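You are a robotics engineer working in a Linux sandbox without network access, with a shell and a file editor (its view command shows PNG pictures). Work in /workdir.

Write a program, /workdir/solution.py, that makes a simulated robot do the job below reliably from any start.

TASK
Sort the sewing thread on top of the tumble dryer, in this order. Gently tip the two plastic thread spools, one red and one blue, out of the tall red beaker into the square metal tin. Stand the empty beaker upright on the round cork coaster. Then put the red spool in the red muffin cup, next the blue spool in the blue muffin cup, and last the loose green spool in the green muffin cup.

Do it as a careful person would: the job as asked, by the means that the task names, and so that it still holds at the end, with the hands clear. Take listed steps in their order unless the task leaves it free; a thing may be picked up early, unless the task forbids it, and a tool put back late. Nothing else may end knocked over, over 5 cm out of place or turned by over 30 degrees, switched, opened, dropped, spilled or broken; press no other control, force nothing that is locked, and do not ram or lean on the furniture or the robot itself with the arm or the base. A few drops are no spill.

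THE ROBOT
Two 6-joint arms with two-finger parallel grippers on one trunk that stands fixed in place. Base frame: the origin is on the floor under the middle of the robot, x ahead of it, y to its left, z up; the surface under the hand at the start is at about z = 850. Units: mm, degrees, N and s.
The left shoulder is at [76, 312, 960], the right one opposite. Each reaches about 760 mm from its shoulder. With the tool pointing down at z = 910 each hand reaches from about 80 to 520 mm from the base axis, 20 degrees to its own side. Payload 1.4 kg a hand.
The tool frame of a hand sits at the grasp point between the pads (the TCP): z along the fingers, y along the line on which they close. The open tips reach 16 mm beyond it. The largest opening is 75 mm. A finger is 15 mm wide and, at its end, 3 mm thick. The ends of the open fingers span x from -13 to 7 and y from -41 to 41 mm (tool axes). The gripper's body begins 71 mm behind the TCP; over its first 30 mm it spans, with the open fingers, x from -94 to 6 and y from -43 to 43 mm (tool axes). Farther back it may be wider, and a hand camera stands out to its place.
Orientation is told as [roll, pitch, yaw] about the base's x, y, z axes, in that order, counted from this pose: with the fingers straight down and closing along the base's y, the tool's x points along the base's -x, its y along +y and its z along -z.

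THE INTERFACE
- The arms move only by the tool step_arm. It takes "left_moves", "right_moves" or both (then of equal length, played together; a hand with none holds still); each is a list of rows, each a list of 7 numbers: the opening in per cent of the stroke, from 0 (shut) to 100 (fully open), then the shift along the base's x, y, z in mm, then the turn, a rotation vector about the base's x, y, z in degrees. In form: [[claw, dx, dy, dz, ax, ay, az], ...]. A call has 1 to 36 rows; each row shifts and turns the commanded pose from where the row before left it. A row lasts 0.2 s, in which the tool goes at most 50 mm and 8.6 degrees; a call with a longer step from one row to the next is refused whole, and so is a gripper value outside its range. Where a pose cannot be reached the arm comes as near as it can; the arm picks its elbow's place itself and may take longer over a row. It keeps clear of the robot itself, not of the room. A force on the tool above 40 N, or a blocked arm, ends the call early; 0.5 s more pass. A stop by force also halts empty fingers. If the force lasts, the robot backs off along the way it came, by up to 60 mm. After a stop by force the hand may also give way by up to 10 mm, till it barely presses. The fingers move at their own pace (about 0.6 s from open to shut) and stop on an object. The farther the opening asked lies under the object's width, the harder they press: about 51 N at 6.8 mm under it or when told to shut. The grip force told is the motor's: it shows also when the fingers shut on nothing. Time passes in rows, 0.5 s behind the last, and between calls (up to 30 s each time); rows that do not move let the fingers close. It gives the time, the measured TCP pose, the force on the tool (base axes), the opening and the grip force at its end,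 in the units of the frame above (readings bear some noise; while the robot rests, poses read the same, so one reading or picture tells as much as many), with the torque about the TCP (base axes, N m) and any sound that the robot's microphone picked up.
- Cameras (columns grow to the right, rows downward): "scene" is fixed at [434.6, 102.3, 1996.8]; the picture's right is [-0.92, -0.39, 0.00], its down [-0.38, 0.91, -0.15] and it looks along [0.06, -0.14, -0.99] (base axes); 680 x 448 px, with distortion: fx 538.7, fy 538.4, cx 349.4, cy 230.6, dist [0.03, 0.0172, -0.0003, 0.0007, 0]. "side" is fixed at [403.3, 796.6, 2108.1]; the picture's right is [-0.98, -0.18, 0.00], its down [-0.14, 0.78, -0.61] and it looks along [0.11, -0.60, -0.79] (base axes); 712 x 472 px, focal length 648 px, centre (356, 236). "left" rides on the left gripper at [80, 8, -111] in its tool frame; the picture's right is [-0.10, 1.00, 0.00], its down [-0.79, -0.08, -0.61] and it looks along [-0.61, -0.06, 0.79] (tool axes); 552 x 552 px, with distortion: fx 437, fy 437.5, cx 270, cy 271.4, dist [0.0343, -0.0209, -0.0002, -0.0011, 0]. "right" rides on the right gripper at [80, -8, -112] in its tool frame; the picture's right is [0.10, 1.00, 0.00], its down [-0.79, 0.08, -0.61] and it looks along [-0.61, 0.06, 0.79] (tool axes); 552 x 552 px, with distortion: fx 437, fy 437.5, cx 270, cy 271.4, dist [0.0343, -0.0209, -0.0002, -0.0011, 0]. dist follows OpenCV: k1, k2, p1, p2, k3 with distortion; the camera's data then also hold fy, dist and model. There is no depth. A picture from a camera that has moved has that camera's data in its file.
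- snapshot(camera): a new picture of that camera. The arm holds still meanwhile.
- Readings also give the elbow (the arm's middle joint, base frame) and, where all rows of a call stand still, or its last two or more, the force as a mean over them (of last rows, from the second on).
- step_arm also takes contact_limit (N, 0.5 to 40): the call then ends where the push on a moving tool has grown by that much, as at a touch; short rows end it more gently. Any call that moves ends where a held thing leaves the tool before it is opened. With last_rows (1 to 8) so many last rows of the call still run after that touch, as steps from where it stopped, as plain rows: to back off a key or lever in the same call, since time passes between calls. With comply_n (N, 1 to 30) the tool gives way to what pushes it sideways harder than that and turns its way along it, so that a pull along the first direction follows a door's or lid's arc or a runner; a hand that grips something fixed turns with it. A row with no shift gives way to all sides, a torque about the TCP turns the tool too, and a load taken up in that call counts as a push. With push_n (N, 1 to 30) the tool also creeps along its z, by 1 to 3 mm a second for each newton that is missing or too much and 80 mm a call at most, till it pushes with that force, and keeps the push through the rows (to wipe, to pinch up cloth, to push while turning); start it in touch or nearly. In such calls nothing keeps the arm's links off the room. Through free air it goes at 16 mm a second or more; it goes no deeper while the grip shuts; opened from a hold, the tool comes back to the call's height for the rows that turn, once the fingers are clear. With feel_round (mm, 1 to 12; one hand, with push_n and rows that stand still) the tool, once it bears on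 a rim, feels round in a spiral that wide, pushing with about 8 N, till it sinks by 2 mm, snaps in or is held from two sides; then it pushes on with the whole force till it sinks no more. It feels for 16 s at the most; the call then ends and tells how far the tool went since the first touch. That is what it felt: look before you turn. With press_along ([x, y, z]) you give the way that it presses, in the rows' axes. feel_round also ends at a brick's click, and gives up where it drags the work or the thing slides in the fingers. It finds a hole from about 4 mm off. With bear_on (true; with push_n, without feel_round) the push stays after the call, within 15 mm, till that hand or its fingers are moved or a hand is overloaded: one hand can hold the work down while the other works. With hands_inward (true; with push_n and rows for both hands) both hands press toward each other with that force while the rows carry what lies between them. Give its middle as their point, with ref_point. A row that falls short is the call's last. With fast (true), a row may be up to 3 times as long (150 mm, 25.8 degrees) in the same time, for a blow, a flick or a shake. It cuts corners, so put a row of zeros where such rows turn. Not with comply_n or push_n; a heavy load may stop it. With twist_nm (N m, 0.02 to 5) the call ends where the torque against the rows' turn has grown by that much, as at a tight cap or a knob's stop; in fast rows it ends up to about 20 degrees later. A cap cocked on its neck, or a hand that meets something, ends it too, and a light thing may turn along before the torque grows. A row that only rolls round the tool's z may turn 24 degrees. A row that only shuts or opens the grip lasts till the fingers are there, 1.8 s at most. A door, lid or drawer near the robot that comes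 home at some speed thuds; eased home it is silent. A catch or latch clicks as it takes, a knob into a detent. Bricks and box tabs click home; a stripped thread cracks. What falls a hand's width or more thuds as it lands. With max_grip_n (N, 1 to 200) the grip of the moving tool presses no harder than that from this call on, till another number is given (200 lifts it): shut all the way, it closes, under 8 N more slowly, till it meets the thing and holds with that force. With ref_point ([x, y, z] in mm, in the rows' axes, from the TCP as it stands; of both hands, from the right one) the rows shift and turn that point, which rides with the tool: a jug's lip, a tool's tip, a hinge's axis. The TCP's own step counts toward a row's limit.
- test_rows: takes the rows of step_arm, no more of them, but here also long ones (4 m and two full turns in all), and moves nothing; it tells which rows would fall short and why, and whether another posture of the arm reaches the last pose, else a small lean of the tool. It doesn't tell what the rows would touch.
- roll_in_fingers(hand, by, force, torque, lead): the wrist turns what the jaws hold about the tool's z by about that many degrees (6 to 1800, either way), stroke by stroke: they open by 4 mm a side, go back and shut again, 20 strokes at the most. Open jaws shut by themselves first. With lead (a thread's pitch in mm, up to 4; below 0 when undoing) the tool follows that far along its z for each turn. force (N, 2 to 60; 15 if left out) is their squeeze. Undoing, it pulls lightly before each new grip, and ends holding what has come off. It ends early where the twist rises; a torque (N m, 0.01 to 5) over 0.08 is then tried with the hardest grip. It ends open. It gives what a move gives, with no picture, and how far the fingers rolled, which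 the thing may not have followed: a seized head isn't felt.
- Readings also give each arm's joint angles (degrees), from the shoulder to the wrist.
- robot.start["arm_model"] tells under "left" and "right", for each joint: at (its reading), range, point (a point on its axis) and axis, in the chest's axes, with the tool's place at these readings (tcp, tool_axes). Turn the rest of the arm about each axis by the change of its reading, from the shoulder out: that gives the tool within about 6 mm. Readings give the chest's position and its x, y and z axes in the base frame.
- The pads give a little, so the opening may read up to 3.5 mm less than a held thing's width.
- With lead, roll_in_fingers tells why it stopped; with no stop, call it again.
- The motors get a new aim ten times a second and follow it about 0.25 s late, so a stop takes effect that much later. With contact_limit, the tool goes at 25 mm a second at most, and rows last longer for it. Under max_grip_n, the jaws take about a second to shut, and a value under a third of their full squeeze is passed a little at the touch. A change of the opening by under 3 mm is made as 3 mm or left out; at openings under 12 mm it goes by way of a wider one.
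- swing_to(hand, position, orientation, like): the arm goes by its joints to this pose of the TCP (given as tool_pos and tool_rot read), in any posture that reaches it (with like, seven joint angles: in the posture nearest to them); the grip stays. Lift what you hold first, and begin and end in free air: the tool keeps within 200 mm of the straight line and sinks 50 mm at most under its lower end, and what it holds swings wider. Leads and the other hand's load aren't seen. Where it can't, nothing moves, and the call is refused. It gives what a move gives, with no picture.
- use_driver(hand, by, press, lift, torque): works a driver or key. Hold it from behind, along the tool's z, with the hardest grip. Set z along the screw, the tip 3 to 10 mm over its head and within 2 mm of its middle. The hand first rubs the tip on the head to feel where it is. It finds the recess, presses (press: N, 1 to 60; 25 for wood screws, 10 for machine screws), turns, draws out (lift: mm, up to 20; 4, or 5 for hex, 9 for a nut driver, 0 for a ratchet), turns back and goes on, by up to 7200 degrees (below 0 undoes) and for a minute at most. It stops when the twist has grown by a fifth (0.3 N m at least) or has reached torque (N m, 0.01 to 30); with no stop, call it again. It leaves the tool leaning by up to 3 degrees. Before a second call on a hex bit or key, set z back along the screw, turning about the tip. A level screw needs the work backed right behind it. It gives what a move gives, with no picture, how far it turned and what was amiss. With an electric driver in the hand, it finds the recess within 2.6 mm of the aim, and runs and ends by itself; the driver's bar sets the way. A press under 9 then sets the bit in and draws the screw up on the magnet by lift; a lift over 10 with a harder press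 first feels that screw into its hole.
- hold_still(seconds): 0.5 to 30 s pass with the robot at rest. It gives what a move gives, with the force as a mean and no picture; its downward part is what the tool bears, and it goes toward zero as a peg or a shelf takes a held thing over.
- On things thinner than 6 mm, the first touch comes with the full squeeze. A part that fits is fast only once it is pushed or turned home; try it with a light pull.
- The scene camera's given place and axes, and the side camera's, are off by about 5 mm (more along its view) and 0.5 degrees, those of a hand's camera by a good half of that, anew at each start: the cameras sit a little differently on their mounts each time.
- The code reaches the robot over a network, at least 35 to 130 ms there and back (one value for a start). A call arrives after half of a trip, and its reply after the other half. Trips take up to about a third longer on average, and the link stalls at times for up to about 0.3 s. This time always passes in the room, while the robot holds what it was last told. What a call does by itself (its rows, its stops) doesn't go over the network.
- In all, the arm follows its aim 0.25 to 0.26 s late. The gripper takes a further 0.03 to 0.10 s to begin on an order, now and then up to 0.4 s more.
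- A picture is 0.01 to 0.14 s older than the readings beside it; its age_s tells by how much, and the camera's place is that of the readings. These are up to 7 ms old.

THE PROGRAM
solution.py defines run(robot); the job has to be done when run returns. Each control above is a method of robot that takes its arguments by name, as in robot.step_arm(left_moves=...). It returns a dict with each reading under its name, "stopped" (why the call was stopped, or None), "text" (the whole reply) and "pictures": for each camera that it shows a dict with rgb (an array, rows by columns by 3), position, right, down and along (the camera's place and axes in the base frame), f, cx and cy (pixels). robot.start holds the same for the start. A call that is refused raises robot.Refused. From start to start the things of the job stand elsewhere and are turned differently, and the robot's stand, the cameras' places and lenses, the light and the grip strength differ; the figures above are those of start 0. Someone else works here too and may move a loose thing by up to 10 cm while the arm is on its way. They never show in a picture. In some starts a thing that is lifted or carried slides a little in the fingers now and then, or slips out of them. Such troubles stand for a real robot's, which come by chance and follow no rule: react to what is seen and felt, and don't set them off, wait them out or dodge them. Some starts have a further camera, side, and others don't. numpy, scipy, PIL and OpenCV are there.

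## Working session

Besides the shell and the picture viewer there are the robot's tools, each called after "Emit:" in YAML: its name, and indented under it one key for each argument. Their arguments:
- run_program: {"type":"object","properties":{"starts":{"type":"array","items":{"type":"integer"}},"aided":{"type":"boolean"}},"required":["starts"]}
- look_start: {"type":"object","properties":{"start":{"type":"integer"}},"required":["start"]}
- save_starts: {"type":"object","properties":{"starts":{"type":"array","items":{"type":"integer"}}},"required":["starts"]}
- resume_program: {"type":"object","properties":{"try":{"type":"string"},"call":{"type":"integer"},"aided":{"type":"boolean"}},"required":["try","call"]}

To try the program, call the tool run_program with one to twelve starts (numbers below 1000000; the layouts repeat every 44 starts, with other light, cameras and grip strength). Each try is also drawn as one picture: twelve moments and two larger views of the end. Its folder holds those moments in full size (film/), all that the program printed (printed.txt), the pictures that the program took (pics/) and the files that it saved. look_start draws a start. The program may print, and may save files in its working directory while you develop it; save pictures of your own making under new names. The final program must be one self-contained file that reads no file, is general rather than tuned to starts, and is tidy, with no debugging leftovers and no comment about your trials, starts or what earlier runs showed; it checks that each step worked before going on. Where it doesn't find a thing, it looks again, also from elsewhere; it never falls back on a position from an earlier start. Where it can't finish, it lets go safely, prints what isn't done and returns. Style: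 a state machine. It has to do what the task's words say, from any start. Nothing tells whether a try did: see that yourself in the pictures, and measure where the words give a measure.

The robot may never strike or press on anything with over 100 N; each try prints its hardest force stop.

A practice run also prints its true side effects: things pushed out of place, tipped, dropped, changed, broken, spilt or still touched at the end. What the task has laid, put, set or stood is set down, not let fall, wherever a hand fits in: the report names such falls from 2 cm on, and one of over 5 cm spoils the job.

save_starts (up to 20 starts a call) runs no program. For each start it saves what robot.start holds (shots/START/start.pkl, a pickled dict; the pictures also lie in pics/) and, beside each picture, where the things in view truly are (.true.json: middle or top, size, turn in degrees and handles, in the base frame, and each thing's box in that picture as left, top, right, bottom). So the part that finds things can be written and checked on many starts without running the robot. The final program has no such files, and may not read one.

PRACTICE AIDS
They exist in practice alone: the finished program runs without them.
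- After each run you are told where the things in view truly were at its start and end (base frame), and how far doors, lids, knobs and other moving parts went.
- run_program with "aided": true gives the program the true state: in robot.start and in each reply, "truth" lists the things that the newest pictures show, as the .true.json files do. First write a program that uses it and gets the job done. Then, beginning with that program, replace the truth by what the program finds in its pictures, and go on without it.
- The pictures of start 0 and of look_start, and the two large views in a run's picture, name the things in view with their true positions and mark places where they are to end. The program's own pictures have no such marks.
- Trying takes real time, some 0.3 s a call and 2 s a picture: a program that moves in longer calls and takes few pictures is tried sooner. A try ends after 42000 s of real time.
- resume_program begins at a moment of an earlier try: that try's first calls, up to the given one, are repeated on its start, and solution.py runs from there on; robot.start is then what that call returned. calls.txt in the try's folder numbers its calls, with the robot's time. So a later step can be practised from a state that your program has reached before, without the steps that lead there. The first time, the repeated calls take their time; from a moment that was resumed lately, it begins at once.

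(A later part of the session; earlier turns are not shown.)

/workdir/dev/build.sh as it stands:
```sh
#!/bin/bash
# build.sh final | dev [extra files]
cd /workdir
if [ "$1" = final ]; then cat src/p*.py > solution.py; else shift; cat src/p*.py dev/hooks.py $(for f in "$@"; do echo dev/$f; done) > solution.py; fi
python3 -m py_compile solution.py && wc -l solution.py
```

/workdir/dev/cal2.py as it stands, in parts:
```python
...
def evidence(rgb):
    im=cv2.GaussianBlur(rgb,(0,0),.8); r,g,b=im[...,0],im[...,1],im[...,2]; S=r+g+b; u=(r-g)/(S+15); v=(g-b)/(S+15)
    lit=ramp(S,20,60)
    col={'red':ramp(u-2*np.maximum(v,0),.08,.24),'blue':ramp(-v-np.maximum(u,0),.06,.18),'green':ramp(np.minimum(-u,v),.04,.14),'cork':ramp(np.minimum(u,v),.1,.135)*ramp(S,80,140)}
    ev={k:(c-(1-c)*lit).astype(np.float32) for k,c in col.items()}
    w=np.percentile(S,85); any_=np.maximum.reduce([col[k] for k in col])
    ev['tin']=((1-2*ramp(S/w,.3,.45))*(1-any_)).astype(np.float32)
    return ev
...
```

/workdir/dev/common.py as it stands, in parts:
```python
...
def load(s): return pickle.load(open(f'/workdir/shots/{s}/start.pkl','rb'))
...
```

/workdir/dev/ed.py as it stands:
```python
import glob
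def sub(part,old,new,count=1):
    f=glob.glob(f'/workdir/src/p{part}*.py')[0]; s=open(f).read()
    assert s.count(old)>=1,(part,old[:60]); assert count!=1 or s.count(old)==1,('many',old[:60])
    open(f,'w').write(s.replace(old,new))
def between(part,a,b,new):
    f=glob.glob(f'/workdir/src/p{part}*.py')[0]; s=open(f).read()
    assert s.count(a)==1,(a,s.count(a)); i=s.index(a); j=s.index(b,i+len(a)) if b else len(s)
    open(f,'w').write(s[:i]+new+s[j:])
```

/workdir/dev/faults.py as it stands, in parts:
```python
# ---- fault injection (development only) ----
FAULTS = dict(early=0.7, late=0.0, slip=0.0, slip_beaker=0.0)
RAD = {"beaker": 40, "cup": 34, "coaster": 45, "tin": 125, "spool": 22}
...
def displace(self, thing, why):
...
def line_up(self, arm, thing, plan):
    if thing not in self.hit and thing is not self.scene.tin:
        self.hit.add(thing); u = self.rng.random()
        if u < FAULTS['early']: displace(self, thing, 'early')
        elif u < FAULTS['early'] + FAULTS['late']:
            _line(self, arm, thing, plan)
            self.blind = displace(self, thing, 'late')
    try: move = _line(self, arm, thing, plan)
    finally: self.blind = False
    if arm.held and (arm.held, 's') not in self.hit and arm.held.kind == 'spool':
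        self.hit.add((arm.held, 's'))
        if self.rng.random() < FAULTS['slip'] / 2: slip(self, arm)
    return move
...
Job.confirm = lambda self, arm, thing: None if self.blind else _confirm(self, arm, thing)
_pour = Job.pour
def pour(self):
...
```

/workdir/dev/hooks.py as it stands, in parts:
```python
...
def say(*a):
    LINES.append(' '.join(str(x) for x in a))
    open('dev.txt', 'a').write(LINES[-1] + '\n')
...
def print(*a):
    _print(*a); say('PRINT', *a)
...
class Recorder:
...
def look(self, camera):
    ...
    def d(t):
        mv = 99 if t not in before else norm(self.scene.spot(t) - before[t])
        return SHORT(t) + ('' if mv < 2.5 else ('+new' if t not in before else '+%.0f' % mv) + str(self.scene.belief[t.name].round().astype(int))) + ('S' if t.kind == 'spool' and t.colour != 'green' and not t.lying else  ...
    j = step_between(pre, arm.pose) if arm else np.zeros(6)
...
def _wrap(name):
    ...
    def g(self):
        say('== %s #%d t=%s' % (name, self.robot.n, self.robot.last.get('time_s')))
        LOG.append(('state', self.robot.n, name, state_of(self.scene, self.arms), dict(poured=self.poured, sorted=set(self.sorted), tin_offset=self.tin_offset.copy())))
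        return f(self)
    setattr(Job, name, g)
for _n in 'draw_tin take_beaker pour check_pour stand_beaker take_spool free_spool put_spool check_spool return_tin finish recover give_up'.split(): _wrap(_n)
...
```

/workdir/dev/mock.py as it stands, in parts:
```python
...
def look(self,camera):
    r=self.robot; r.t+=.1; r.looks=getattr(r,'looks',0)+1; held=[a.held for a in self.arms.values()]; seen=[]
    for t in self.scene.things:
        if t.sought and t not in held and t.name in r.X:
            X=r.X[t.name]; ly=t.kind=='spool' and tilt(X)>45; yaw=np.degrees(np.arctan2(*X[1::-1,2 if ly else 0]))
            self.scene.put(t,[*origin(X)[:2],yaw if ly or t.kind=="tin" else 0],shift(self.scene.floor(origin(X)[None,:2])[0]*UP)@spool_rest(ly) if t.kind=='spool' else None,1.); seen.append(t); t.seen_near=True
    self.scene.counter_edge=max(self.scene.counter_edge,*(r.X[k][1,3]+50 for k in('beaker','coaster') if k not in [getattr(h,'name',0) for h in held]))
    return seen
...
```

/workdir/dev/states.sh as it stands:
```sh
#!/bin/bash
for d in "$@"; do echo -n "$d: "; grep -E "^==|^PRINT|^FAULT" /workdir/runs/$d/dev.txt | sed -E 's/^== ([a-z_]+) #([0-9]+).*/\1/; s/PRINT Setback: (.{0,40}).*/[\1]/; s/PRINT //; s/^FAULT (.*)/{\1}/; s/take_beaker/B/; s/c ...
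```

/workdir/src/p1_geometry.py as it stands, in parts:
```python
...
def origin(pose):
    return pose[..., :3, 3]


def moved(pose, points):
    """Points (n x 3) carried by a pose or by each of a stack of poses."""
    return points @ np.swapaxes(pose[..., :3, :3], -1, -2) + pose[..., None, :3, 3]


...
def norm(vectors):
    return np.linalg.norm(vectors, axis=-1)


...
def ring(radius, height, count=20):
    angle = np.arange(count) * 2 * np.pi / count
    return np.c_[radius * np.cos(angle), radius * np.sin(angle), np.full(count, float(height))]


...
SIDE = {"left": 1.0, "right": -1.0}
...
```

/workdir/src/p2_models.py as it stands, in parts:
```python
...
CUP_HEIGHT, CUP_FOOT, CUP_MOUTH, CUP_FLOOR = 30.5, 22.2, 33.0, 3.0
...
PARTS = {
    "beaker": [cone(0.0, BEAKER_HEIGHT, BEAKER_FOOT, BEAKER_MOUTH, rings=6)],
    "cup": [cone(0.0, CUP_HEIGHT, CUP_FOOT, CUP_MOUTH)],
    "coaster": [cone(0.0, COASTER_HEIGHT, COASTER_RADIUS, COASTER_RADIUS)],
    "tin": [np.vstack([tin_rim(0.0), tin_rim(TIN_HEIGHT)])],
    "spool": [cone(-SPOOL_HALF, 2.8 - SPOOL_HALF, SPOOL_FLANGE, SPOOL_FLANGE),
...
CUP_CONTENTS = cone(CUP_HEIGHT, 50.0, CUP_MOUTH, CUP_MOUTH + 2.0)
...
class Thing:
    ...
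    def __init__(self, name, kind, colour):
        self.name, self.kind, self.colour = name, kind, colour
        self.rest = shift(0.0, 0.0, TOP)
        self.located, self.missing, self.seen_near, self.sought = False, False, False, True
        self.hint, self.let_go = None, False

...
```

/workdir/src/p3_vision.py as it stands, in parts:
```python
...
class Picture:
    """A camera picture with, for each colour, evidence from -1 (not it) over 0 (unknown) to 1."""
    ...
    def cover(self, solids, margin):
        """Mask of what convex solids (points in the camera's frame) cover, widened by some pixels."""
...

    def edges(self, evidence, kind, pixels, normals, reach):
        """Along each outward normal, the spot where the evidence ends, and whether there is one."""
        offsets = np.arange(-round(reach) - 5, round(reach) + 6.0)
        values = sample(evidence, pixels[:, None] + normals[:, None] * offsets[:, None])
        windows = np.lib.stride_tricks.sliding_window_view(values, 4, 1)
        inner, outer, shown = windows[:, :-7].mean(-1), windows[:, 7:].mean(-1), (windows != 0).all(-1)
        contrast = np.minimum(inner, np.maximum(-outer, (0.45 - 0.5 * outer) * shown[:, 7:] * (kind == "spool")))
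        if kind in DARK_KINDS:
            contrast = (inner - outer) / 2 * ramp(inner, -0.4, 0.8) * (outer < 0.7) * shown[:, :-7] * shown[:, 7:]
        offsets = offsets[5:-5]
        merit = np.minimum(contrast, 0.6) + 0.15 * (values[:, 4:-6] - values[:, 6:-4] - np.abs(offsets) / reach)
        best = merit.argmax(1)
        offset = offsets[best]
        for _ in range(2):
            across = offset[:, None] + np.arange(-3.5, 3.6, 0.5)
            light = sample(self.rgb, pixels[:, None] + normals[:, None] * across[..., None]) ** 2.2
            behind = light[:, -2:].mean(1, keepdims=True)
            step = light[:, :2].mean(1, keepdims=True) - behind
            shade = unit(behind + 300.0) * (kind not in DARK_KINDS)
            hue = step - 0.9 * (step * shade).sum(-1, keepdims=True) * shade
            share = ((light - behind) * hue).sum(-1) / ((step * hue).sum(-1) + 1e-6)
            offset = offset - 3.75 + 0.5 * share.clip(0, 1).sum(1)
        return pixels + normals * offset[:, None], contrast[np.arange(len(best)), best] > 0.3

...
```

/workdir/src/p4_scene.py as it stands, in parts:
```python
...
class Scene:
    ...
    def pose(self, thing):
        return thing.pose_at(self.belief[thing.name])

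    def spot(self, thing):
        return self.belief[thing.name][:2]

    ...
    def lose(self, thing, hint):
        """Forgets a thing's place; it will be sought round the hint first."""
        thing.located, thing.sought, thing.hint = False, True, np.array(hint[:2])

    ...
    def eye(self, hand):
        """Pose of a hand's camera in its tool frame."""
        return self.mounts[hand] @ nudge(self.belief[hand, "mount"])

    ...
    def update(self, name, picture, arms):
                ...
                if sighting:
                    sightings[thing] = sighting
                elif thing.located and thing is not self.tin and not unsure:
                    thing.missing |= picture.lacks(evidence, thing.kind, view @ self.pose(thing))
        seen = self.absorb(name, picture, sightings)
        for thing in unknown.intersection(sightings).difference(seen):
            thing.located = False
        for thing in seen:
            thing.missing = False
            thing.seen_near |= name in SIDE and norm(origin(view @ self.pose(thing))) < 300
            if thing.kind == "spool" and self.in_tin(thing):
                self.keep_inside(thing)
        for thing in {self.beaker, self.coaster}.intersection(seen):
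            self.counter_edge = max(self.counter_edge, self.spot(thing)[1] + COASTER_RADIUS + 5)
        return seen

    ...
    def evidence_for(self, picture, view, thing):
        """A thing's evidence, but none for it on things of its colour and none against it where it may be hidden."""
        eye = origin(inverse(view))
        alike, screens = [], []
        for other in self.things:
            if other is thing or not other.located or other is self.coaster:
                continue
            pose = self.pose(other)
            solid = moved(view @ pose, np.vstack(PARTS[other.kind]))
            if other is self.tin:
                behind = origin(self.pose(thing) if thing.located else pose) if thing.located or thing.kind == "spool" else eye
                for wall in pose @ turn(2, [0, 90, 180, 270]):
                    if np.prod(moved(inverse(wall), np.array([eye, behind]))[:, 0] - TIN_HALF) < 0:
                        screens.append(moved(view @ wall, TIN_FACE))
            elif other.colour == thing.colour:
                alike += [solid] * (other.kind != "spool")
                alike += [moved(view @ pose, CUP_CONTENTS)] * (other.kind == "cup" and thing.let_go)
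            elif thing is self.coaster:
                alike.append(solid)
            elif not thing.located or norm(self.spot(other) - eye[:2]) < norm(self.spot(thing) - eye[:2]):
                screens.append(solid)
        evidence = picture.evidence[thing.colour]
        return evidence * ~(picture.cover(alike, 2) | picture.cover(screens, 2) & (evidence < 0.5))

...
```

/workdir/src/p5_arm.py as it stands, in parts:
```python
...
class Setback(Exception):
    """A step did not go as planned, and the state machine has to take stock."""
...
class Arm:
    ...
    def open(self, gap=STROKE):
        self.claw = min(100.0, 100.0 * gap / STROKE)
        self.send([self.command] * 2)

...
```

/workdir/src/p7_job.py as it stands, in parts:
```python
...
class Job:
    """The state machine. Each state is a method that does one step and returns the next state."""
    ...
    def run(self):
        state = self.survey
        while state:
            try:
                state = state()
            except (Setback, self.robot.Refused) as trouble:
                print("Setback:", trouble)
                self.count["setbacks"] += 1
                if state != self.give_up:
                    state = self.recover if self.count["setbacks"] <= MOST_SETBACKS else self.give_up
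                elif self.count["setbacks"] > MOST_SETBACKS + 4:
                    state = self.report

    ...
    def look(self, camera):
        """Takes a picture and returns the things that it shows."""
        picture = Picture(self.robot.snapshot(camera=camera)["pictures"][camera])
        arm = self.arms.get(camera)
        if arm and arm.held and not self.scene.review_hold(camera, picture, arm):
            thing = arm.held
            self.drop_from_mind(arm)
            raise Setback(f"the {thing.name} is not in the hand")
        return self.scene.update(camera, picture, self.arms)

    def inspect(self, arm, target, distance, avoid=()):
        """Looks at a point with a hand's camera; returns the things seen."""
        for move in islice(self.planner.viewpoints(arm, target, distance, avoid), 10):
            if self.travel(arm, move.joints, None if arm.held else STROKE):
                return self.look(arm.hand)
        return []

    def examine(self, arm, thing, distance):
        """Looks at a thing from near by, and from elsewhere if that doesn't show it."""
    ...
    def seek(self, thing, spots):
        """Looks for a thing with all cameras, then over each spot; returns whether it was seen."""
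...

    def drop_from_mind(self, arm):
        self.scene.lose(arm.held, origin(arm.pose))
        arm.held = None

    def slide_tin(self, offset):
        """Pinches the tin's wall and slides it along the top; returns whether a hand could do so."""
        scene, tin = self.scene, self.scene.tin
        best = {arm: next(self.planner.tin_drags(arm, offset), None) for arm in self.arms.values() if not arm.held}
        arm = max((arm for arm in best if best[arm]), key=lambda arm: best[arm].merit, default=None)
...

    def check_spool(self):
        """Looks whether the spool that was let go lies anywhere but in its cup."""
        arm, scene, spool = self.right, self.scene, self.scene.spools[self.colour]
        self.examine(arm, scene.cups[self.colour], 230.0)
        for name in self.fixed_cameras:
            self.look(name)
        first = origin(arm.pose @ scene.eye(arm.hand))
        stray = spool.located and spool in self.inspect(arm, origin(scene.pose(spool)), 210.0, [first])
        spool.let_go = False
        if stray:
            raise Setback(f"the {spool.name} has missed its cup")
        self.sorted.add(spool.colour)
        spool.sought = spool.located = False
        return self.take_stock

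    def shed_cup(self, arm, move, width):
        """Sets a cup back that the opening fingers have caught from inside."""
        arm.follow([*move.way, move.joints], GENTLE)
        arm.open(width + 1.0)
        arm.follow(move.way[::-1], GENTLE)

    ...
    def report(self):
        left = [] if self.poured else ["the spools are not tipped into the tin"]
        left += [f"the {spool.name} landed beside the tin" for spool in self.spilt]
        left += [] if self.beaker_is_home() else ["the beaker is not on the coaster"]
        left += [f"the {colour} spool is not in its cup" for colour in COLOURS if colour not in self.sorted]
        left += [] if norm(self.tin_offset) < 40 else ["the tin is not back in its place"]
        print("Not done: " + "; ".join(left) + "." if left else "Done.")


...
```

```bash
cd /workdir/dev && python3 - <<'EOF'
from ed import *
sub(3, '''    def edges(self, evidence, kind, pixels, normals, reach):''', '''    def shows_contents(self, colour, pose):
        """Whether a cup shows edges in its mouth that aren't its own, or something of its colour above it."""
        def disc(radius, height):
            return self.cover([moved(pose, ring(radius, height, 32))], 0)

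        size = self.focal[0] / norm(origin(pose))
        slope = size * np.hypot(*np.gradient(np.log(cv2.GaussianBlur(self.rgb.sum(-1), (0, 0), 0.5 * size) + 10)))
        plain = disc(CUP_MOUTH - 5, CUP_HEIGHT) & (disc(CUP_FOOT - 6, CUP_FLOOR) | ~disc(CUP_FOOT + 2.5, CUP_FLOOR))
        above = self.cover([moved(pose, CUP_CONTENTS)], 0) & ~self.cover([moved(pose, PARTS["cup"][0])], 2)
        return (slope[plain] > 0.135).sum() > 0.2 * plain.sum() or (self.evidence[colour][above] > 0.5).sum() > 25 * size**2

    def edges(self, evidence, kind, pixels, normals, reach):''')
sub(2, '''        self.hint, self.let_go = None, False''', '''        self.hint, self.let_go, self.filled = None, False, False''')
sub(4, '''            thing.missing = False
            thing.seen_near |= name in SIDE and norm(origin(view @ self.pose(thing))) < 300
''', '''            distance = norm(origin(view @ self.pose(thing)))
            thing.missing = False
            thing.seen_near |= distance < 300
            if thing.kind == "cup" and self.spools[thing.colour].let_go and distance < 450:
                thing.filled |= picture.shows_contents(thing.colour, view @ self.pose(thing))
''')
sub(7, '''    def drop_from_mind(self, arm):
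        self.scene.lose(arm.held, origin(arm.pose))
        arm.held = None
''', '''    def drop_from_mind(self, arm):
        """Notes that a thing has left the hand; a spool that did so by its cup may be in it."""
        scene, thing = self.scene, arm.held
        scene.lose(thing, origin(arm.pose))
        if thing.kind == "spool":
            thing.let_go = norm(thing.hint - scene.spot(scene.cups[thing.colour])) < 80
        arm.held = None
''')
sub(7, '''        self.drop_from_mind(arm)
        spool.let_go = True
''', '''        self.drop_from_mind(arm)
''')
between(7, '''    def check_spool(self):''', '''    def shed_cup(''', '''    def check_spool(self):
        """Looks whether the spool that was let go shows in its cup, and lies nowhere else."""
        arm, scene, spool, cup = self.right, self.scene, self.scene.spools[self.colour], self.scene.cups[self.colour]
        cup.filled = False
        self.examine(arm, cup, 230.0)
        for name in self.fixed_cameras:
            self.look(name)
        if not (cup.filled or spool.located):
            self.seek(spool, [scene.spot(cup)])
        first = origin(arm.pose @ scene.eye(arm.hand))
        stray = spool.located and spool in self.inspect(arm, origin(scene.pose(spool)), 210.0, [first])
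        spool.let_go = False
        if stray:
            raise Setback(f"the {spool.name} has missed its cup")
        self.sorted.add(spool.colour)
        spool.sought = spool.located = False
        return self.take_stock

''')
sub(7, '''        left += [] if norm(self.tin_offset) < 40''', '''        left += [f"the {colour} spool can't be seen in its cup" for colour in self.sorted if not self.scene.cups[colour].filled]
        left += [] if norm(self.tin_offset) < 40''')
s=open('faults.py').read().replace("early=0.7, late=0.0, slip=0.0, slip_beaker=0.0","early=0.15, late=0.35, slip=0.6, slip_beaker=0.4").replace("if u < FAULTS['early']:","if u < FAULTS['early'] :")
s=s.replace("_pour = Job.pour","""_stand = Job.stand_beaker
def stand_beaker(self):
    if 'stand' not in self.hit:
        self.hit.add('stand')
        if self.rng.random() < 0.6: displace(self, self.scene.coaster, 'early'); self.hit.add(self.scene.coaster)
    return _stand(self)
Job.stand_beaker = stand_beaker
_pour = Job.pour""")
open('faults.py','w').write(s)
s=open('mock.py').read().replace("seen.append(t); t.seen_near=True","seen.append(t); t.seen_near=True; t.filled=True")
open('mock.py','w').write(s)
s=open('hooks.py').read().replace("('S' if t.kind == 'spool'","('F' if t.filled else '') + ('S' if t.kind == 'spool'")
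open('hooks.py','w').write(s)
EOF
cd .. && dev/build.sh final && cd dev && python3 - <<'EOF'
from cups import *
D=pickle.load(open('/tmp/cupdata.pkl','rb'))
r=np.array([(d['full'],d['cur'],Picture(d['shot']).shows_contents(d['col'],d['pose'])) for d in D])
print('empty->full',r[r[:,0]==0,2].sum(),(r[:,0]==0).sum(),'full->empty',(~r[r[:,0]==1,2]).sum(),'cur->empty',(~r[r[:,1]==1,2]).sum())
EOF
(timeout 500 python3 mock.py 2 7 10 14 25 > m1.txt 2>&1 &  timeout 500 python3 mock.py 29 30 24 0 20 > m2.txt 2>&1; wait; cat m1.txt m2.txt | cut -c1-150)
```

```text
1960 solution.py
empty->full 3 41 full->empty 3 cur->empty 1
Done.
2 BPStpctpctpc. ['lip 13 [-32.  -7.] flow -113', 'r d1 z30', 'b d0 z31', 'g d1 z37'] tin 0 calls 71 looks 38 t 169 cpu 10
Done.
7 BPStFtpctpctpc. ['lip 14 [ 9. 22.] flow 38', 'r d0 z31', 'b d0 z32', 'g d0 z32'] tin 0 calls 78 looks 40 t 182 cpu 16
Done.
10 BPStFtpctpctpc. ['lip 22 [-21. -37.] flow 50', 'r d0 z31', 'b d0 z31', 'g d0 z32'] tin 0 calls 78 looks 40 t 175 cpu 15
Done.
14 BPStpctpctpc. ['lip 24 [ 30. -25.] flow 40', 'r d0 z32', 'b d0 z31', 'g d1 z34'] tin 0 calls 71 looks 38 t 164 cpu 9
Done.
25 BPStpctFtpctpc. ['lip 17 [26.  9.] flow -104', 'r d0 z32', 'b d1 z30', 'g d1 z34'] tin 0 calls 78 looks 40 t 177 cpu 32
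Done.
29 BPStpctpctpc. ['lip 13 [ 18. -12.] flow 36', 'r d0 z31', 'b d0 z31', 'g d0 z33'] tin 0 calls 71 looks 38 t 168 cpu 11
Done.
30 BPStFtpctFtFtpctpc. ['lip 19 [25. -3.] flow -107', 'r d0 z31', 'b d0 z32', 'g d0 z32'] tin 0 calls 92 looks 44 t 205 cpu 60
Done.
24 BPStFtpctpctpc. ['lip 20 [-15.  26.] flow -108', 'r d0 z32', 'b d2 z31', 'g d2 z48'] tin 0 calls 78 looks 40 t 181 cpu 29
Done.
0 DBPStFtpctFtpctpcR. ['lip 13 [-7. -6.] flow -113', 'r d0 z32', 'b d1 z31', 'g d0 z31'] tin 0 calls 102 looks 52 t 243 cpu 17
Done.
20 BPStpctFtpctpc. ['lip 17 [-14.   3.] flow -100', 'r d0 z31', 'b d0 z32', 'g d1 z33'] tin 0 calls 78 looks 40 t 183 cpu 19
```

```bash
cd /workdir && dev/build.sh dev faults.py
```

```text
2109 solution.py
```

Emit:
run_program:
  starts: [5001,5002,5003,5004,5005]
  aided: true

```text
start 5001: the program ran to its end; ended at 174 s after 109 calls; force stops 0; side effects: none; picture: runs/019_start5001/film.png
truly, at the start (base frame, mm): plastic beaker middle [526.0, 175.0, 915.0], turned 161.0 degrees; square cake tin middle [500.0, -9.0, 875.0], turned -100.0 degrees; coaster middle [416.0, 225.0, 852.0], turned 180.0 degrees; thread spool middle [538.0, 171.0, 875.0], turned 155.0 degrees; silicone muffin cup middle [380.0, -190.0, 866.0], turned 0.0 degrees; thread spool middle [513.0, 180.0, 878.0], turned 156.0 degrees; silicone muffin cup middle [470.0, -190.0, 866.0], turned 0.0 degrees; thread spool middle [383.0, -274.0, 870.0], turned 64.0 degrees; silicone muffin cup middle [561.0, -256.0, 866.0], turned -152.0 degrees; tumble dryer start button middle [344.0, -275.0, 760.0], slid to -0.0 (shut 0.0, open 2.0); tumble dryer water tank middle [418.0, 168.0, 768.0], slid to 0.0 (shut 0.0, open 200.0); tumble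 dryer power button middle [344.0, -170.0, 760.0], slid to -0.0 (shut 0.0, open 2.0); washing machine soap drawer middle [447.0, -454.0, 770.0], slid to 0.0 (shut 0.0, open 200.0); tumble dryer program dial middle [336.0, -15.0, 776.0], turned to -0.0 degrees (shut 0.0, open 315.0); linen napkin middle [521.0, 521.0, 914.0], its own corners [[363.0, 344.0, 916.0], [686.0, 365.0, 915.0], [672.0, 687.0, 917.0], [349.0, 667.0, 915.0]], 100% lying open; gym towel middle [590.0, -510.0, 856.0], its own corners [[802.0, -587.0, 853.0], [802.0, -580.0, 859.0], [381.0, -580.0, 859.0], [381.0, -584.0, 853.0]], 52% lying open
truly, at the end (base frame, mm): plastic beaker middle [418.0, 220.0, 920.0], turned 178.0 degrees; square cake tin middle [501.0, -8.0, 875.0], turned -100.0 degrees; coaster middle [416.0, 225.0, 852.0], turned 180.0 degrees; thread spool middle [380.0, -190.0, 873.0], turned -101.0 degrees; silicone muffin cup middle [380.0, -190.0, 866.0], turned -1.0 degrees; thread spool middle [547.0, 68.0, 868.0], turned -101.0 degrees; silicone muffin cup middle [470.0, -190.0, 866.0], turned 0.0 degrees; thread spool middle [383.0, -274.0, 870.0], turned 64.0 degrees; silicone muffin cup middle [561.0, -256.0, 866.0], turned -152.0 degrees; tumble dryer power button middle [344.0, -170.0, 760.0], slid to -0.0 (shut 0.0, open 2.0); tumble dryer start button middle [344.0, -275.0, 760.0], slid to -0.0 (shut 0.0, open 2.0); tumble dryer program dial middle [336.0, -15.0, 776.0], turned to -0.0 degrees (shut 0.0, open 315.0); washing machine soap drawer middle [447.0, -454.0, 770.0], slid to 0.0 (shut 0.0, open 200.0); tumble dryer water tank middle [418.0, 168.0, 768.0], slid to 0.0 (shut 0.0, open 200.0); linen napkin middle [521.0, 521.0, 914.0], its own corners [[363.0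, 344.0, 916.0], [686.0, 365.0, 915.0], [672.0, 687.0, 917.0], [349.0, 667.0, 915.0]], 100% lying open; gym towel middle [590.0, -510.0, 856.0], its own corners [[802.0, -587.0, 853.0], [802.0, -580.0, 859.0], [381.0, -580.0, 859.0], [381.0, -584.0, 853.0]], 52% lying open
truly, parts that move: tumble dryer start button slides from 0 (shut) to 2 (open) mm: -0 at the start, -0 to -0 on the way, -0 at the end; tumble dryer water tank slides from 0 (shut) to 200 (open) mm: 0 at the start, 0 to 0 on the way, 0 at the end; tumble dryer power button slides from 0 (shut) to 2 (open) mm: -0 at the start, -0 to -0 on the way, -0 at the end; washing machine soap drawer slides from 0 (shut) to 200 (open) mm: 0 at the start, 0 to 0 on the way, 0 at the end; tumble dryer program dial turns from 0 (shut) to 315 (open) degrees: -0 at the start, -0 to -0 on the way, -0 at the end; washing machine program dial turns from 0 (shut) to 315 (open) degrees: -0 at the start, -0 to -0 on the way, -0 at the end; laundry cabinet right drawer slides from 0 (shut) to 370 (open) mm: 0 at the start, 0 to 0 on the way, 0 at the end
Setback: the beaker is not in the middle of the coaster
lution.py", line 1523, in look
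    return self.scene.update(camera, picture, self.arms)
           ~~~~~~~~~~~~~~~~~^^^^^^^^^^^^^^^^^^^^^^^^^^^^
  File "solution.py", line 676, in update
    evidence = self.evidence_for(picture, view, thing) * ~hidden
               ~~~~~~~~~~~~~~~~~^^^^^^^^^^^^^^^^^^^^^^
  File "solution.py", line 788, in evidence_for
    alike += [moved(view @ pose, CUP_CONTENTS)] * (other.kind == "cup" and thing.let_go)
             ~~~~~~~~~~~~~~~~~~~~~~~~~~~~~~~~~~~^~~~~~~~~~~~~~~~~~~~~~~~~~~~~~~~~~~~~~~~
TypeError: can't multiply sequence by non-int of type 'numpy.bool'

calls 109 robot time 173.7 real 860 cpu 14

start 5002: the program ran to its end; ended at 150 s after 84 calls; force stops 0; side effects: none; picture: runs/019_start5002/film.png
truly, at the start (base frame, mm): plastic beaker middle [585.0, 233.0, 915.0], turned -86.0 degrees; square cake tin middle [623.0, 1.0, 875.0], turned 175.0 degrees; coaster middle [401.0, 159.0, 852.0], turned -153.0 degrees; thread spool middle [584.0, 246.0, 875.0], turned -91.0 degrees; silicone muffin cup middle [435.0, -219.0, 866.0], turned 61.0 degrees; thread spool middle [586.0, 219.0, 878.0], turned -91.0 degrees; silicone muffin cup middle [595.0, -194.0, 866.0], turned -108.0 degrees; thread spool middle [361.0, -188.0, 870.0], turned 96.0 degrees; silicone muffin cup middle [686.0, -249.0, 866.0], turned 76.0 degrees; tumble dryer start button middle [344.0, -275.0, 760.0], slid to -0.0 (shut 0.0, open 2.0); tumble dryer power button middle [344.0, -170.0, 760.0], slid to -0.0 (shut 0.0, open 2.0); washing machine soap drawer middle [447.0, -454.0, 770.0], slid to 0.0 (shut 0.0, open 200.0); linen napkin middle [521.0, 521.0, 914.0], its own corners [[363.0, 344.0, 916.0], [686.0, 365.0, 915.0], [672.0, 687.0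, 917.0], [349.0, 667.0, 915.0]], 100% lying open; gym towel middle [590.0, -510.0, 856.0], its own corners [[802.0, -587.0, 853.0], [802.0, -580.0, 859.0], [381.0, -580.0, 859.0], [381.0, -584.0, 853.0]], 52% lying open; tumble dryer program dial middle [336.0, -15.0, 776.0], turned to -0.0 degrees (shut 0.0, open 315.0); laundry cabinet right drawer middle [504.0, 547.0, 778.0], slid to 0.0 (shut 0.0, open 370.0)
truly, at the end (base frame, mm): plastic beaker middle [404.0, 157.0, 920.0], turned -141.0 degrees; square cake tin middle [622.0, 1.0, 875.0], turned 174.0 degrees; coaster middle [401.0, 159.0, 852.0], turned -154.0 degrees; thread spool middle [435.0, -219.0, 872.0], turned -57.0 degrees; silicone muffin cup middle [435.0, -219.0, 866.0], turned 61.0 degrees; thread spool middle [532.0, -67.0, 868.0], turned 173.0 degrees; silicone muffin cup middle [595.0, -194.0, 866.0], turned -108.0 degrees; thread spool middle [361.0, -188.0, 870.0], turned 96.0 degrees; silicone muffin cup middle [686.0, -249.0, 866.0], turned 76.0 degrees; tumble dryer power button middle [344.0, -170.0, 760.0], slid to -0.0 (shut 0.0, open 2.0); washing machine soap drawer middle [447.0, -454.0, 770.0], slid to 0.0 (shut 0.0, open 200.0); tumble dryer program dial middle [336.0, -15.0, 776.0], turned to -0.0 degrees (shut 0.0, open 315.0); gym towel middle [590.0, -510.0, 856.0], its own corners [[802.0, -587.0, 853.0], [802.0, -580.0, 859.0], [381.0, -580.0, 859.0], [381.0, -584.0, 853.0]], 52% lying open; tumble dryer water tank middle [418.0, 168.0, 768.0], slid to 0.0 (shut 0.0, open 200.0); linen napkin middle [521.0, 521.0, 914.0], its own corners [[363.0, 344.0, 916.0], [686.0, 365.0, 915.0], [672.0, 687.0, 917.0], [349.0, 667.0, 915.0]], 100% lying open; washing machine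 program dial middle [356.0, -635.0, 776.0], turned to -0.0 degrees (shut 0.0, open 315.0)
truly, parts that move: tumble dryer start button slides from 0 (shut) to 2 (open) mm: -0 at the start, -0 to -0 on the way, -0 at the end; tumble dryer power button slides from 0 (shut) to 2 (open) mm: -0 at the start, -0 to -0 on the way, -0 at the end; washing machine soap drawer slides from 0 (shut) to 200 (open) mm: 0 at the start, 0 to 0 on the way, 0 at the end; tumble dryer program dial turns from 0 (shut) to 315 (open) degrees: -0 at the start, -0 to -0 on the way, -0 at the end; laundry cabinet right drawer slides from 0 (shut) to 370 (open) mm: 0 at the start, 0 to 0 on the way, 0 at the end; tumble dryer water tank slides from 0 (shut) to 200 (open) mm: 0 at the start, 0 to 0 on the way, 0 at the end; washing machine program dial turns from 0 (shut) to 315 (open) degrees: -0 at the start, -0 to -0 on the way, -0 at the end; iron heat dial turns from 0 (shut) to 270 (open) degrees: 0 at the start, 0 to 0 on the way, 0 at the end
lution.py", line 1523, in look
    return self.scene.update(camera, picture, self.arms)
           ~~~~~~~~~~~~~~~~~^^^^^^^^^^^^^^^^^^^^^^^^^^^^
  File "solution.py", line 676, in update
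    evidence = self.evidence_for(picture, view, thing) * ~hidden
               ~~~~~~~~~~~~~~~~~^^^^^^^^^^^^^^^^^^^^^^
  File "solution.py", line 788, in evidence_for
    alike += [moved(view @ pose, CUP_CONTENTS)] * (other.kind == "cup" and thing.let_go)
             ~~~~~~~~~~~~~~~~~~~~~~~~~~~~~~~~~~~^~~~~~~~~~~~~~~~~~~~~~~~~~~~~~~~~~~~~~~~
TypeError: can't multiply sequence by non-int of type 'numpy.bool'

calls 84 robot time 149.5 real 743 cpu 12

start 5003: the program ran to its end; ended at 275 s after 162 calls; force stops 0; side effects: none; picture: runs/019_start5003/film.png
truly, at the start (base frame, mm): plastic beaker middle [599.0, 215.0, 915.0], turned 93.0 degrees; square cake tin middle [599.0, 33.0, 875.0], turned 171.0 degrees; coaster middle [470.0, 206.0, 852.0], turned 0.0 degrees; thread spool middle [600.0, 202.0, 875.0], turned 87.0 degrees; silicone muffin cup middle [460.0, -154.0, 866.0], turned 0.0 degrees; thread spool middle [598.0, 229.0, 878.0], turned 88.0 degrees; silicone muffin cup middle [550.0, -154.0, 866.0], turned 0.0 degrees; thread spool middle [463.0, -249.0, 870.0], turned -89.0 degrees; silicone muffin cup middle [688.0, -208.0, 866.0], turned 2.0 degrees; tumble dryer start button middle [394.0, -275.0, 760.0], slid to -0.0 (shut 0.0, open 2.0); tumble dryer power button middle [394.0, -170.0, 760.0], slid to -0.0 (shut 0.0, open 2.0); washing machine soap drawer middle [497.0, -454.0, 770.0], slid to 0.0 (shut 0.0, open 200.0); tumble dryer water tank middle [468.0, 168.0, 768.0], slid to 0.0 (shut 0.0, open 200.0); tumble dryer program dial middle [386.0, -15.0, 776.0], turned to -0.0 degrees (shut 0.0, open 315.0); gym towel middle [640.0, -510.0, 856.0], its own corners [[852.0, -587.0, 853.0], [852.0, -580.0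, 859.0], [431.0, -580.0, 859.0], [431.0, -584.0, 853.0]], 52% lying open; linen napkin middle [571.0, 521.0, 914.0], its own corners [[413.0, 344.0, 916.0], [736.0, 365.0, 915.0], [722.0, 687.0, 917.0], [399.0, 667.0, 915.0]], 100% lying open
truly, at the end (base frame, mm): plastic beaker middle [463.0, 208.0, 920.0], turned 92.0 degrees; square cake tin middle [596.0, 35.0, 875.0], turned 171.0 degrees; coaster middle [469.0, 208.0, 852.0], turned 0.0 degrees; thread spool middle [513.0, -84.0, 864.0], turned -101.0 degrees; silicone muffin cup middle [460.0, -154.0, 866.0], turned 0.0 degrees; thread spool middle [590.0, -43.0, 868.0], turned -97.0 degrees; silicone muffin cup middle [550.0, -154.0, 866.0], turned 0.0 degrees; thread spool middle [463.0, -249.0, 870.0], turned -89.0 degrees; silicone muffin cup middle [688.0, -208.0, 866.0], turned 2.0 degrees; tumble dryer power button middle [394.0, -170.0, 760.0], slid to -0.0 (shut 0.0, open 2.0); tumble dryer water tank middle [468.0, 168.0, 768.0], slid to 0.0 (shut 0.0, open 200.0); linen napkin middle [571.0, 521.0, 914.0], its own corners [[413.0, 344.0, 916.0], [736.0, 365.0, 915.0], [722.0, 687.0, 917.0], [399.0, 667.0, 915.0]], 100% lying open; washing machine soap drawer middle [497.0, -454.0, 770.0], slid to 0.0 (shut 0.0, open 200.0); tumble dryer program dial middle [386.0, -15.0, 776.0], turned to -0.0 degrees (shut 0.0, open 315.0)
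truly, parts that move: tumble dryer start button slides from 0 (shut) to 2 (open) mm: -0 at the start, -0 to -0 on the way, -0 at the end; tumble dryer power button slides from 0 (shut) to 2 (open) mm: -0 at the start, -0 to -0 on the way, -0 at the end; washing machine soap drawer slides from 0 (shut) to 200 (open) mm: 0 at the start, 0 to 0 on the way, 0 at the end; tumble dryer water tank slides from 0 (shut) to 200 (open) mm: 0 at the start, 0 to 0 on the way, 0 at the end; tumble dryer program dial turns from 0 (shut) to 315 (open) degrees: -0 at the start, -0 to -0 on the way, -0 at the end; washing machine program dial turns from 0 (shut) to 315 (open) degrees: -0 at the start, -0 to -0 on the way, -0 at the end; laundry cabinet right drawer slides from 0 (shut) to 370 (open) mm: 0 at the start, 0 to 0 on the way, 0 at the end
Setback: the held thing left the tool
Setback: the beaker is not in the middle of the coaster
Setback: the held thing left the tool
lution.py", line 1523, in look
    return self.scene.update(camera, picture, self.arms)
           ~~~~~~~~~~~~~~~~~^^^^^^^^^^^^^^^^^^^^^^^^^^^^
  File "solution.py", line 676, in update
    evidence = self.evidence_for(picture, view, thing) * ~hidden
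               ~~~~~~~~~~~~~~~~~^^^^^^^^^^^^^^^^^^^^^^
  File "solution.py", line 788, in evidence_for
    alike += [moved(view @ pose, CUP_CONTENTS)] * (other.kind == "cup" and thing.let_go)
             ~~~~~~~~~~~~~~~~~~~~~~~~~~~~~~~~~~~^~~~~~~~~~~~~~~~~~~~~~~~~~~~~~~~~~~~~~~~
TypeError: can't multiply sequence by non-int of type 'numpy.bool'

calls 162 robot time 275.0 real 1317 cpu 32

start 5004: the program ran to its end; ended at 178 s after 99 calls; force stops 0; side effects: none; picture: runs/019_start5004/film.png
truly, at the start (base frame, mm): plastic beaker middle [681.0, 265.0, 915.0], turned 66.0 degrees; square cake tin middle [573.0, 30.0, 875.0], turned 0.0 degrees; coaster middle [452.0, 291.0, 852.0], turned -75.0 degrees; thread spool middle [676.0, 253.0, 875.0], turned 60.0 degrees; silicone muffin cup middle [472.0, -133.0, 866.0], turned 142.0 degrees; thread spool middle [687.0, 278.0, 878.0], turned 61.0 degrees; silicone muffin cup middle [577.0, -121.0, 866.0], turned -94.0 degrees; thread spool middle [466.0, -234.0, 870.0], turned -75.0 degrees; silicone muffin cup middle [680.0, -212.0, 866.0], turned -27.0 degrees; tumble dryer start button middle [394.0, -225.0, 760.0], slid to -0.0 (shut 0.0, open 2.0); washing machine soap drawer middle [497.0, -404.0, 770.0], slid to 0.0 (shut 0.0, open 200.0); tumble dryer water tank middle [468.0, 218.0, 768.0], slid to 0.0 (shut 0.0, open 200.0); gym towel middle [640.0, -460.0, 856.0], its own corners [[852.0, -537.0, 853.0], [852.0, -530.0, 859.0], [431.0, -530.0, 859.0], [431.0, -534.0, 853.0]], 52% lying open; tumble dryer program dial middle [386.0, 35.0, 776.0], turned to -0.0 degrees (shut 0.0, open 315.0); washing machine program dial middle [406.0, -585.0, 776.0], turned to -0.0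 degrees (shut 0.0, open 315.0); linen napkin middle [571.0, 571.0, 914.0], its own corners [[413.0, 394.0, 916.0], [736.0, 415.0, 915.0], [722.0, 737.0, 917.0], [399.0, 717.0, 915.0]], 100% lying open
truly, at the end (base frame, mm): plastic beaker middle [453.0, 291.0, 920.0], turned 116.0 degrees; square cake tin middle [573.0, 30.0, 875.0], turned 0.0 degrees; coaster middle [452.0, 291.0, 852.0], turned -75.0 degrees; thread spool middle [494.0, -39.0, 874.0], turned -12.0 degrees; silicone muffin cup middle [472.0, -133.0, 866.0], turned 142.0 degrees; thread spool middle [548.0, -43.0, 868.0], turned -43.0 degrees; silicone muffin cup middle [577.0, -121.0, 866.0], turned -94.0 degrees; thread spool middle [466.0, -234.0, 870.0], turned -75.0 degrees; silicone muffin cup middle [680.0, -212.0, 866.0], turned -27.0 degrees; tumble dryer water tank middle [468.0, 218.0, 768.0], slid to 0.0 (shut 0.0, open 200.0); tumble dryer power button middle [394.0, -120.0, 760.0], slid to -0.0 (shut 0.0, open 2.0); washing machine soap drawer middle [497.0, -404.0, 770.0], slid to 0.0 (shut 0.0, open 200.0); tumble dryer program dial middle [386.0, 35.0, 776.0], turned to -0.0 degrees (shut 0.0, open 315.0); linen napkin middle [571.0, 571.0, 914.0], its own corners [[413.0, 394.0, 916.0], [736.0, 415.0, 915.0], [722.0, 737.0, 917.0], [399.0, 717.0, 915.0]], 100% lying open; washing machine program dial middle [406.0, -585.0, 776.0], turned to -0.0 degrees (shut 0.0, open 315.0); gym towel middle [640.0, -460.0, 856.0], its own corners [[852.0, -537.0, 853.0], [852.0, -530.0, 859.0], [431.0, -530.0, 859.0], [431.0, -534.0, 853.0]], 52% lying open
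truly, parts that move: tumble dryer start button slides from 0 (shut) to 2 (open) mm: -0 at the start, -0 to -0 on the way, -0 at the end; washing machine soap drawer slides from 0 (shut) to 200 (open) mm: 0 at the start, 0 to 0 on the way, 0 at the end; tumble dryer water tank slides from 0 (shut) to 200 (open) mm: 0 at the start, 0 to 0 on the way, 0 at the end; tumble dryer program dial turns from 0 (shut) to 315 (open) degrees: -0 at the start, -0 to -0 on the way, -0 at the end; washing machine program dial turns from 0 (shut) to 315 (open) degrees: -0 at the start, -0 to -0 on the way, -0 at the end; tumble dryer power button slides from 0 (shut) to 2 (open) mm: -0 at the start, -0 to -0 on the way, -0 at the end; laundry cabinet right drawer slides from 0 (shut) to 370 (open) mm: 0 at the start, 0 to 0 on the way, 0 at the end; iron heat dial turns from 0 (shut) to 270 (open) degrees: 0 at the start, 0 to 0 on the way, 0 at the end
Setback: the held thing left the tool
Setback: the held thing left the tool
lution.py", line 1523, in look
    return self.scene.update(camera, picture, self.arms)
           ~~~~~~~~~~~~~~~~~^^^^^^^^^^^^^^^^^^^^^^^^^^^^
  File "solution.py", line 676, in update
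    evidence = self.evidence_for(picture, view, thing) * ~hidden
               ~~~~~~~~~~~~~~~~~^^^^^^^^^^^^^^^^^^^^^^
  File "solution.py", line 788, in evidence_for
    alike += [moved(view @ pose, CUP_CONTENTS)] * (other.kind == "cup" and thing.let_go)
             ~~~~~~~~~~~~~~~~~~~~~~~~~~~~~~~~~~~^~~~~~~~~~~~~~~~~~~~~~~~~~~~~~~~~~~~~~~~
TypeError: can't multiply sequence by non-int of type 'numpy.bool'

calls 99 robot time 177.8 real 841 cpu 22

start 5005: the program ran to its end; ended at 160 s after 91 calls; force stops 0; side effects: none; picture: runs/019_start5005/film.png
truly, at the start (base frame, mm): plastic beaker middle [645.0, 182.0, 915.0], turned -111.0 degrees; square cake tin middle [601.0, -42.0, 875.0], turned -90.0 degrees; coaster middle [495.0, 240.0, 852.0], turned -89.0 degrees; thread spool middle [649.0, 194.0, 875.0], turned -103.0 degrees; silicone muffin cup middle [460.0, -223.0, 866.0], turned 0.0 degrees; thread spool middle [639.0, 169.0, 877.0], turned -104.0 degrees; silicone muffin cup middle [550.0, -223.0, 866.0], turned 0.0 degrees; thread spool middle [442.0, -294.0, 870.0], turned 128.0 degrees; silicone muffin cup middle [669.0, -287.0, 866.0], turned -134.0 degrees; tumble dryer start button middle [394.0, -275.0, 760.0], slid to -0.0 (shut 0.0, open 2.0); tumble dryer power button middle [394.0, -170.0, 760.0], slid to -0.0 (shut 0.0, open 2.0); washing machine soap drawer middle [497.0, -454.0, 770.0], slid to 0.0 (shut 0.0, open 200.0); tumble dryer water tank middle [468.0, 168.0, 768.0], slid to 0.0 (shut 0.0, open 200.0); tumble dryer program dial middle [386.0, -15.0, 776.0], turned to -0.0 degrees (shut 0.0, open 315.0); gym towel middle [640.0, -510.0, 856.0], its own corners [[852.0, -587.0, 853.0],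 [852.0, -580.0, 859.0], [431.0, -580.0, 859.0], [431.0, -584.0, 853.0]], 52% lying open; linen napkin middle [571.0, 521.0, 914.0], its own corners [[413.0, 344.0, 916.0], [736.0, 365.0, 915.0], [722.0, 687.0, 917.0], [399.0, 667.0, 915.0]], 100% lying open
truly, at the end (base frame, mm): plastic beaker middle [501.0, 243.0, 920.0], turned -107.0 degrees; square cake tin middle [601.0, -42.0, 875.0], turned -90.0 degrees; coaster middle [495.0, 240.0, 852.0], turned -89.0 degrees; thread spool middle [649.0, -123.0, 868.0], turned -88.0 degrees; silicone muffin cup middle [460.0, -223.0, 866.0], turned 0.0 degrees; thread spool middle [548.0, -115.0, 868.0], turned 90.0 degrees; silicone muffin cup middle [550.0, -223.0, 866.0], turned 0.0 degrees; thread spool middle [442.0, -294.0, 870.0], turned 128.0 degrees; silicone muffin cup middle [669.0, -287.0, 866.0], turned -134.0 degrees; tumble dryer power button middle [394.0, -170.0, 760.0], slid to -0.0 (shut 0.0, open 2.0); tumble dryer water tank middle [468.0, 168.0, 768.0], slid to 0.0 (shut 0.0, open 200.0); washing machine soap drawer middle [497.0, -454.0, 770.0], slid to 0.0 (shut 0.0, open 200.0); linen napkin middle [571.0, 521.0, 914.0], its own corners [[413.0, 344.0, 916.0], [736.0, 365.0, 915.0], [722.0, 687.0, 917.0], [399.0, 667.0, 915.0]], 100% lying open; tumble dryer program dial middle [386.0, -15.0, 776.0], turned to -0.0 degrees (shut 0.0, open 315.0); washing machine program dial middle [406.0, -635.0, 776.0], turned to -0.0 degrees (shut 0.0, open 315.0)
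truly, parts that move: tumble dryer start button slides from 0 (shut) to 2 (open) mm: -0 at the start, -0 to -0 on the way, -0 at the end; tumble dryer power button slides from 0 (shut) to 2 (open) mm: -0 at the start, -0 to -0 on the way, -0 at the end; washing machine soap drawer slides from 0 (shut) to 200 (open) mm: 0 at the start, 0 to 0 on the way, 0 at the end; tumble dryer water tank slides from 0 (shut) to 200 (open) mm: 0 at the start, 0 to 0 on the way, 0 at the end; tumble dryer program dial turns from 0 (shut) to 315 (open) degrees: -0 at the start, -0 to -0 on the way, -0 at the end; washing machine program dial turns from 0 (shut) to 315 (open) degrees: -0 at the start, -0 to -0 on the way, -0 at the end; laundry cabinet right drawer slides from 0 (shut) to 370 (open) mm: 0 at the start, 0 to 0 on the way, 0 at the end
Setback: the held thing left the tool
Setback: the held thing left the tool
lution.py", line 1523, in look
    return self.scene.update(camera, picture, self.arms)
           ~~~~~~~~~~~~~~~~~^^^^^^^^^^^^^^^^^^^^^^^^^^^^
  File "solution.py", line 676, in update
    evidence = self.evidence_for(picture, view, thing) * ~hidden
               ~~~~~~~~~~~~~~~~~^^^^^^^^^^^^^^^^^^^^^^
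  File "solution.py", line 788, in evidence_for
    alike += [moved(view @ pose, CUP_CONTENTS)] * (other.kind == "cup" and thing.let_go)
             ~~~~~~~~~~~~~~~~~~~~~~~~~~~~~~~~~~~^~~~~~~~~~~~~~~~~~~~~~~~~~~~~~~~~~~~~~~~
TypeError: can't multiply sequence by non-int of type 'numpy.bool'

calls 91 robot time 159.7 real 784 cpu 16
```

```bash
cd /workdir && dev/states.sh $(cd runs; ls -d 019_*) | cut -c1-330; cd dev && python3 - <<'EOF'
from ed import *
sub(4, '''                alike += [solid] * (other.kind != "spool")
                alike += [moved(view @ pose, CUP_CONTENTS)] * (other.kind == "cup" and thing.let_go)
''', '''                if other.kind != "spool":
                    alike.append(solid)
                if other.kind == "cup" and thing.let_go:
                    alike.append(moved(view @ pose, CUP_CONTENTS))
''')
sub(7, '''            except (Setback, self.robot.Refused) as trouble:''', '''            except Exception as trouble:''')
s=open('hooks.py').read().replace("        return f(self)\n    setattr(Job, name, g)","""        try: return f(self)
        except Setback: raise
        except Exception: say('PRINT BUG', traceback.format_exc()[-700:]); raise
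    setattr(Job, name, g)""")
open('hooks.py','w').write(s)
EOF
cd .. && dev/build.sh dev faults.py; grep -nE "\] \* \(|\* int\(" src/*.py | cut -c1-150
```

```text
019_start5001: BPkS{late coaster [-19. -38.]}[the beaker is not in the middle of the c]!BStpc
019_start5002: BPk{early coaster [ 18. -51.]}StFtpc
019_start5003: B{slip beaker [597.  216.2 927.3]}[the held thing left the tool]!Pk{early coaster [ 83. -30.]}S[the beaker is not in the middle of the c]!BStFtFtFtp{late red cup [ 9. 40.]}{slip red spool [ 470.1 -119.7  924.6]}[the held thing left the tool]!
019_start5004: B{slip beaker [679.2 264.3 924.8]}[the held thing left the tool]!{early tin [81. 27.]}Pk{early coaster [64.  6.]}StFt{slip red spool [503.5 -25.9 912.1]}[the held thing left the tool]!
019_start5005: B{slip beaker [641.8 184.  928. ]}[the held thing left the tool]!Pk{early coaster [ 27. -38.]}StFt{slip red spool [584.9 -96.2 916.3]}[the held thing left the tool]!
2113 solution.py
src/p3_vision.py:123:        contrast = np.minimum(inner, np.maximum(-outer, (0.45 - 0.5 * outer) * shown[:, 7:] * (kind == "spool")))
src/p3_vision.py:161:            points.append((corners[side] * (1 - share) + np.roll(corners, -1, 0)[side] * share)[free])
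src/p5_arm.py:85:        speed = np.insert(speed, len(speed) // 2, [speed.max()] * int(speed.sum() < speed.max() * done[-1]))
src/p6_planner.py:411:    axis = hold[:3, 2] * ([0, 1, 0] if abs(hold[1, 2]) > 0.75 else [1, 0, 1])
```

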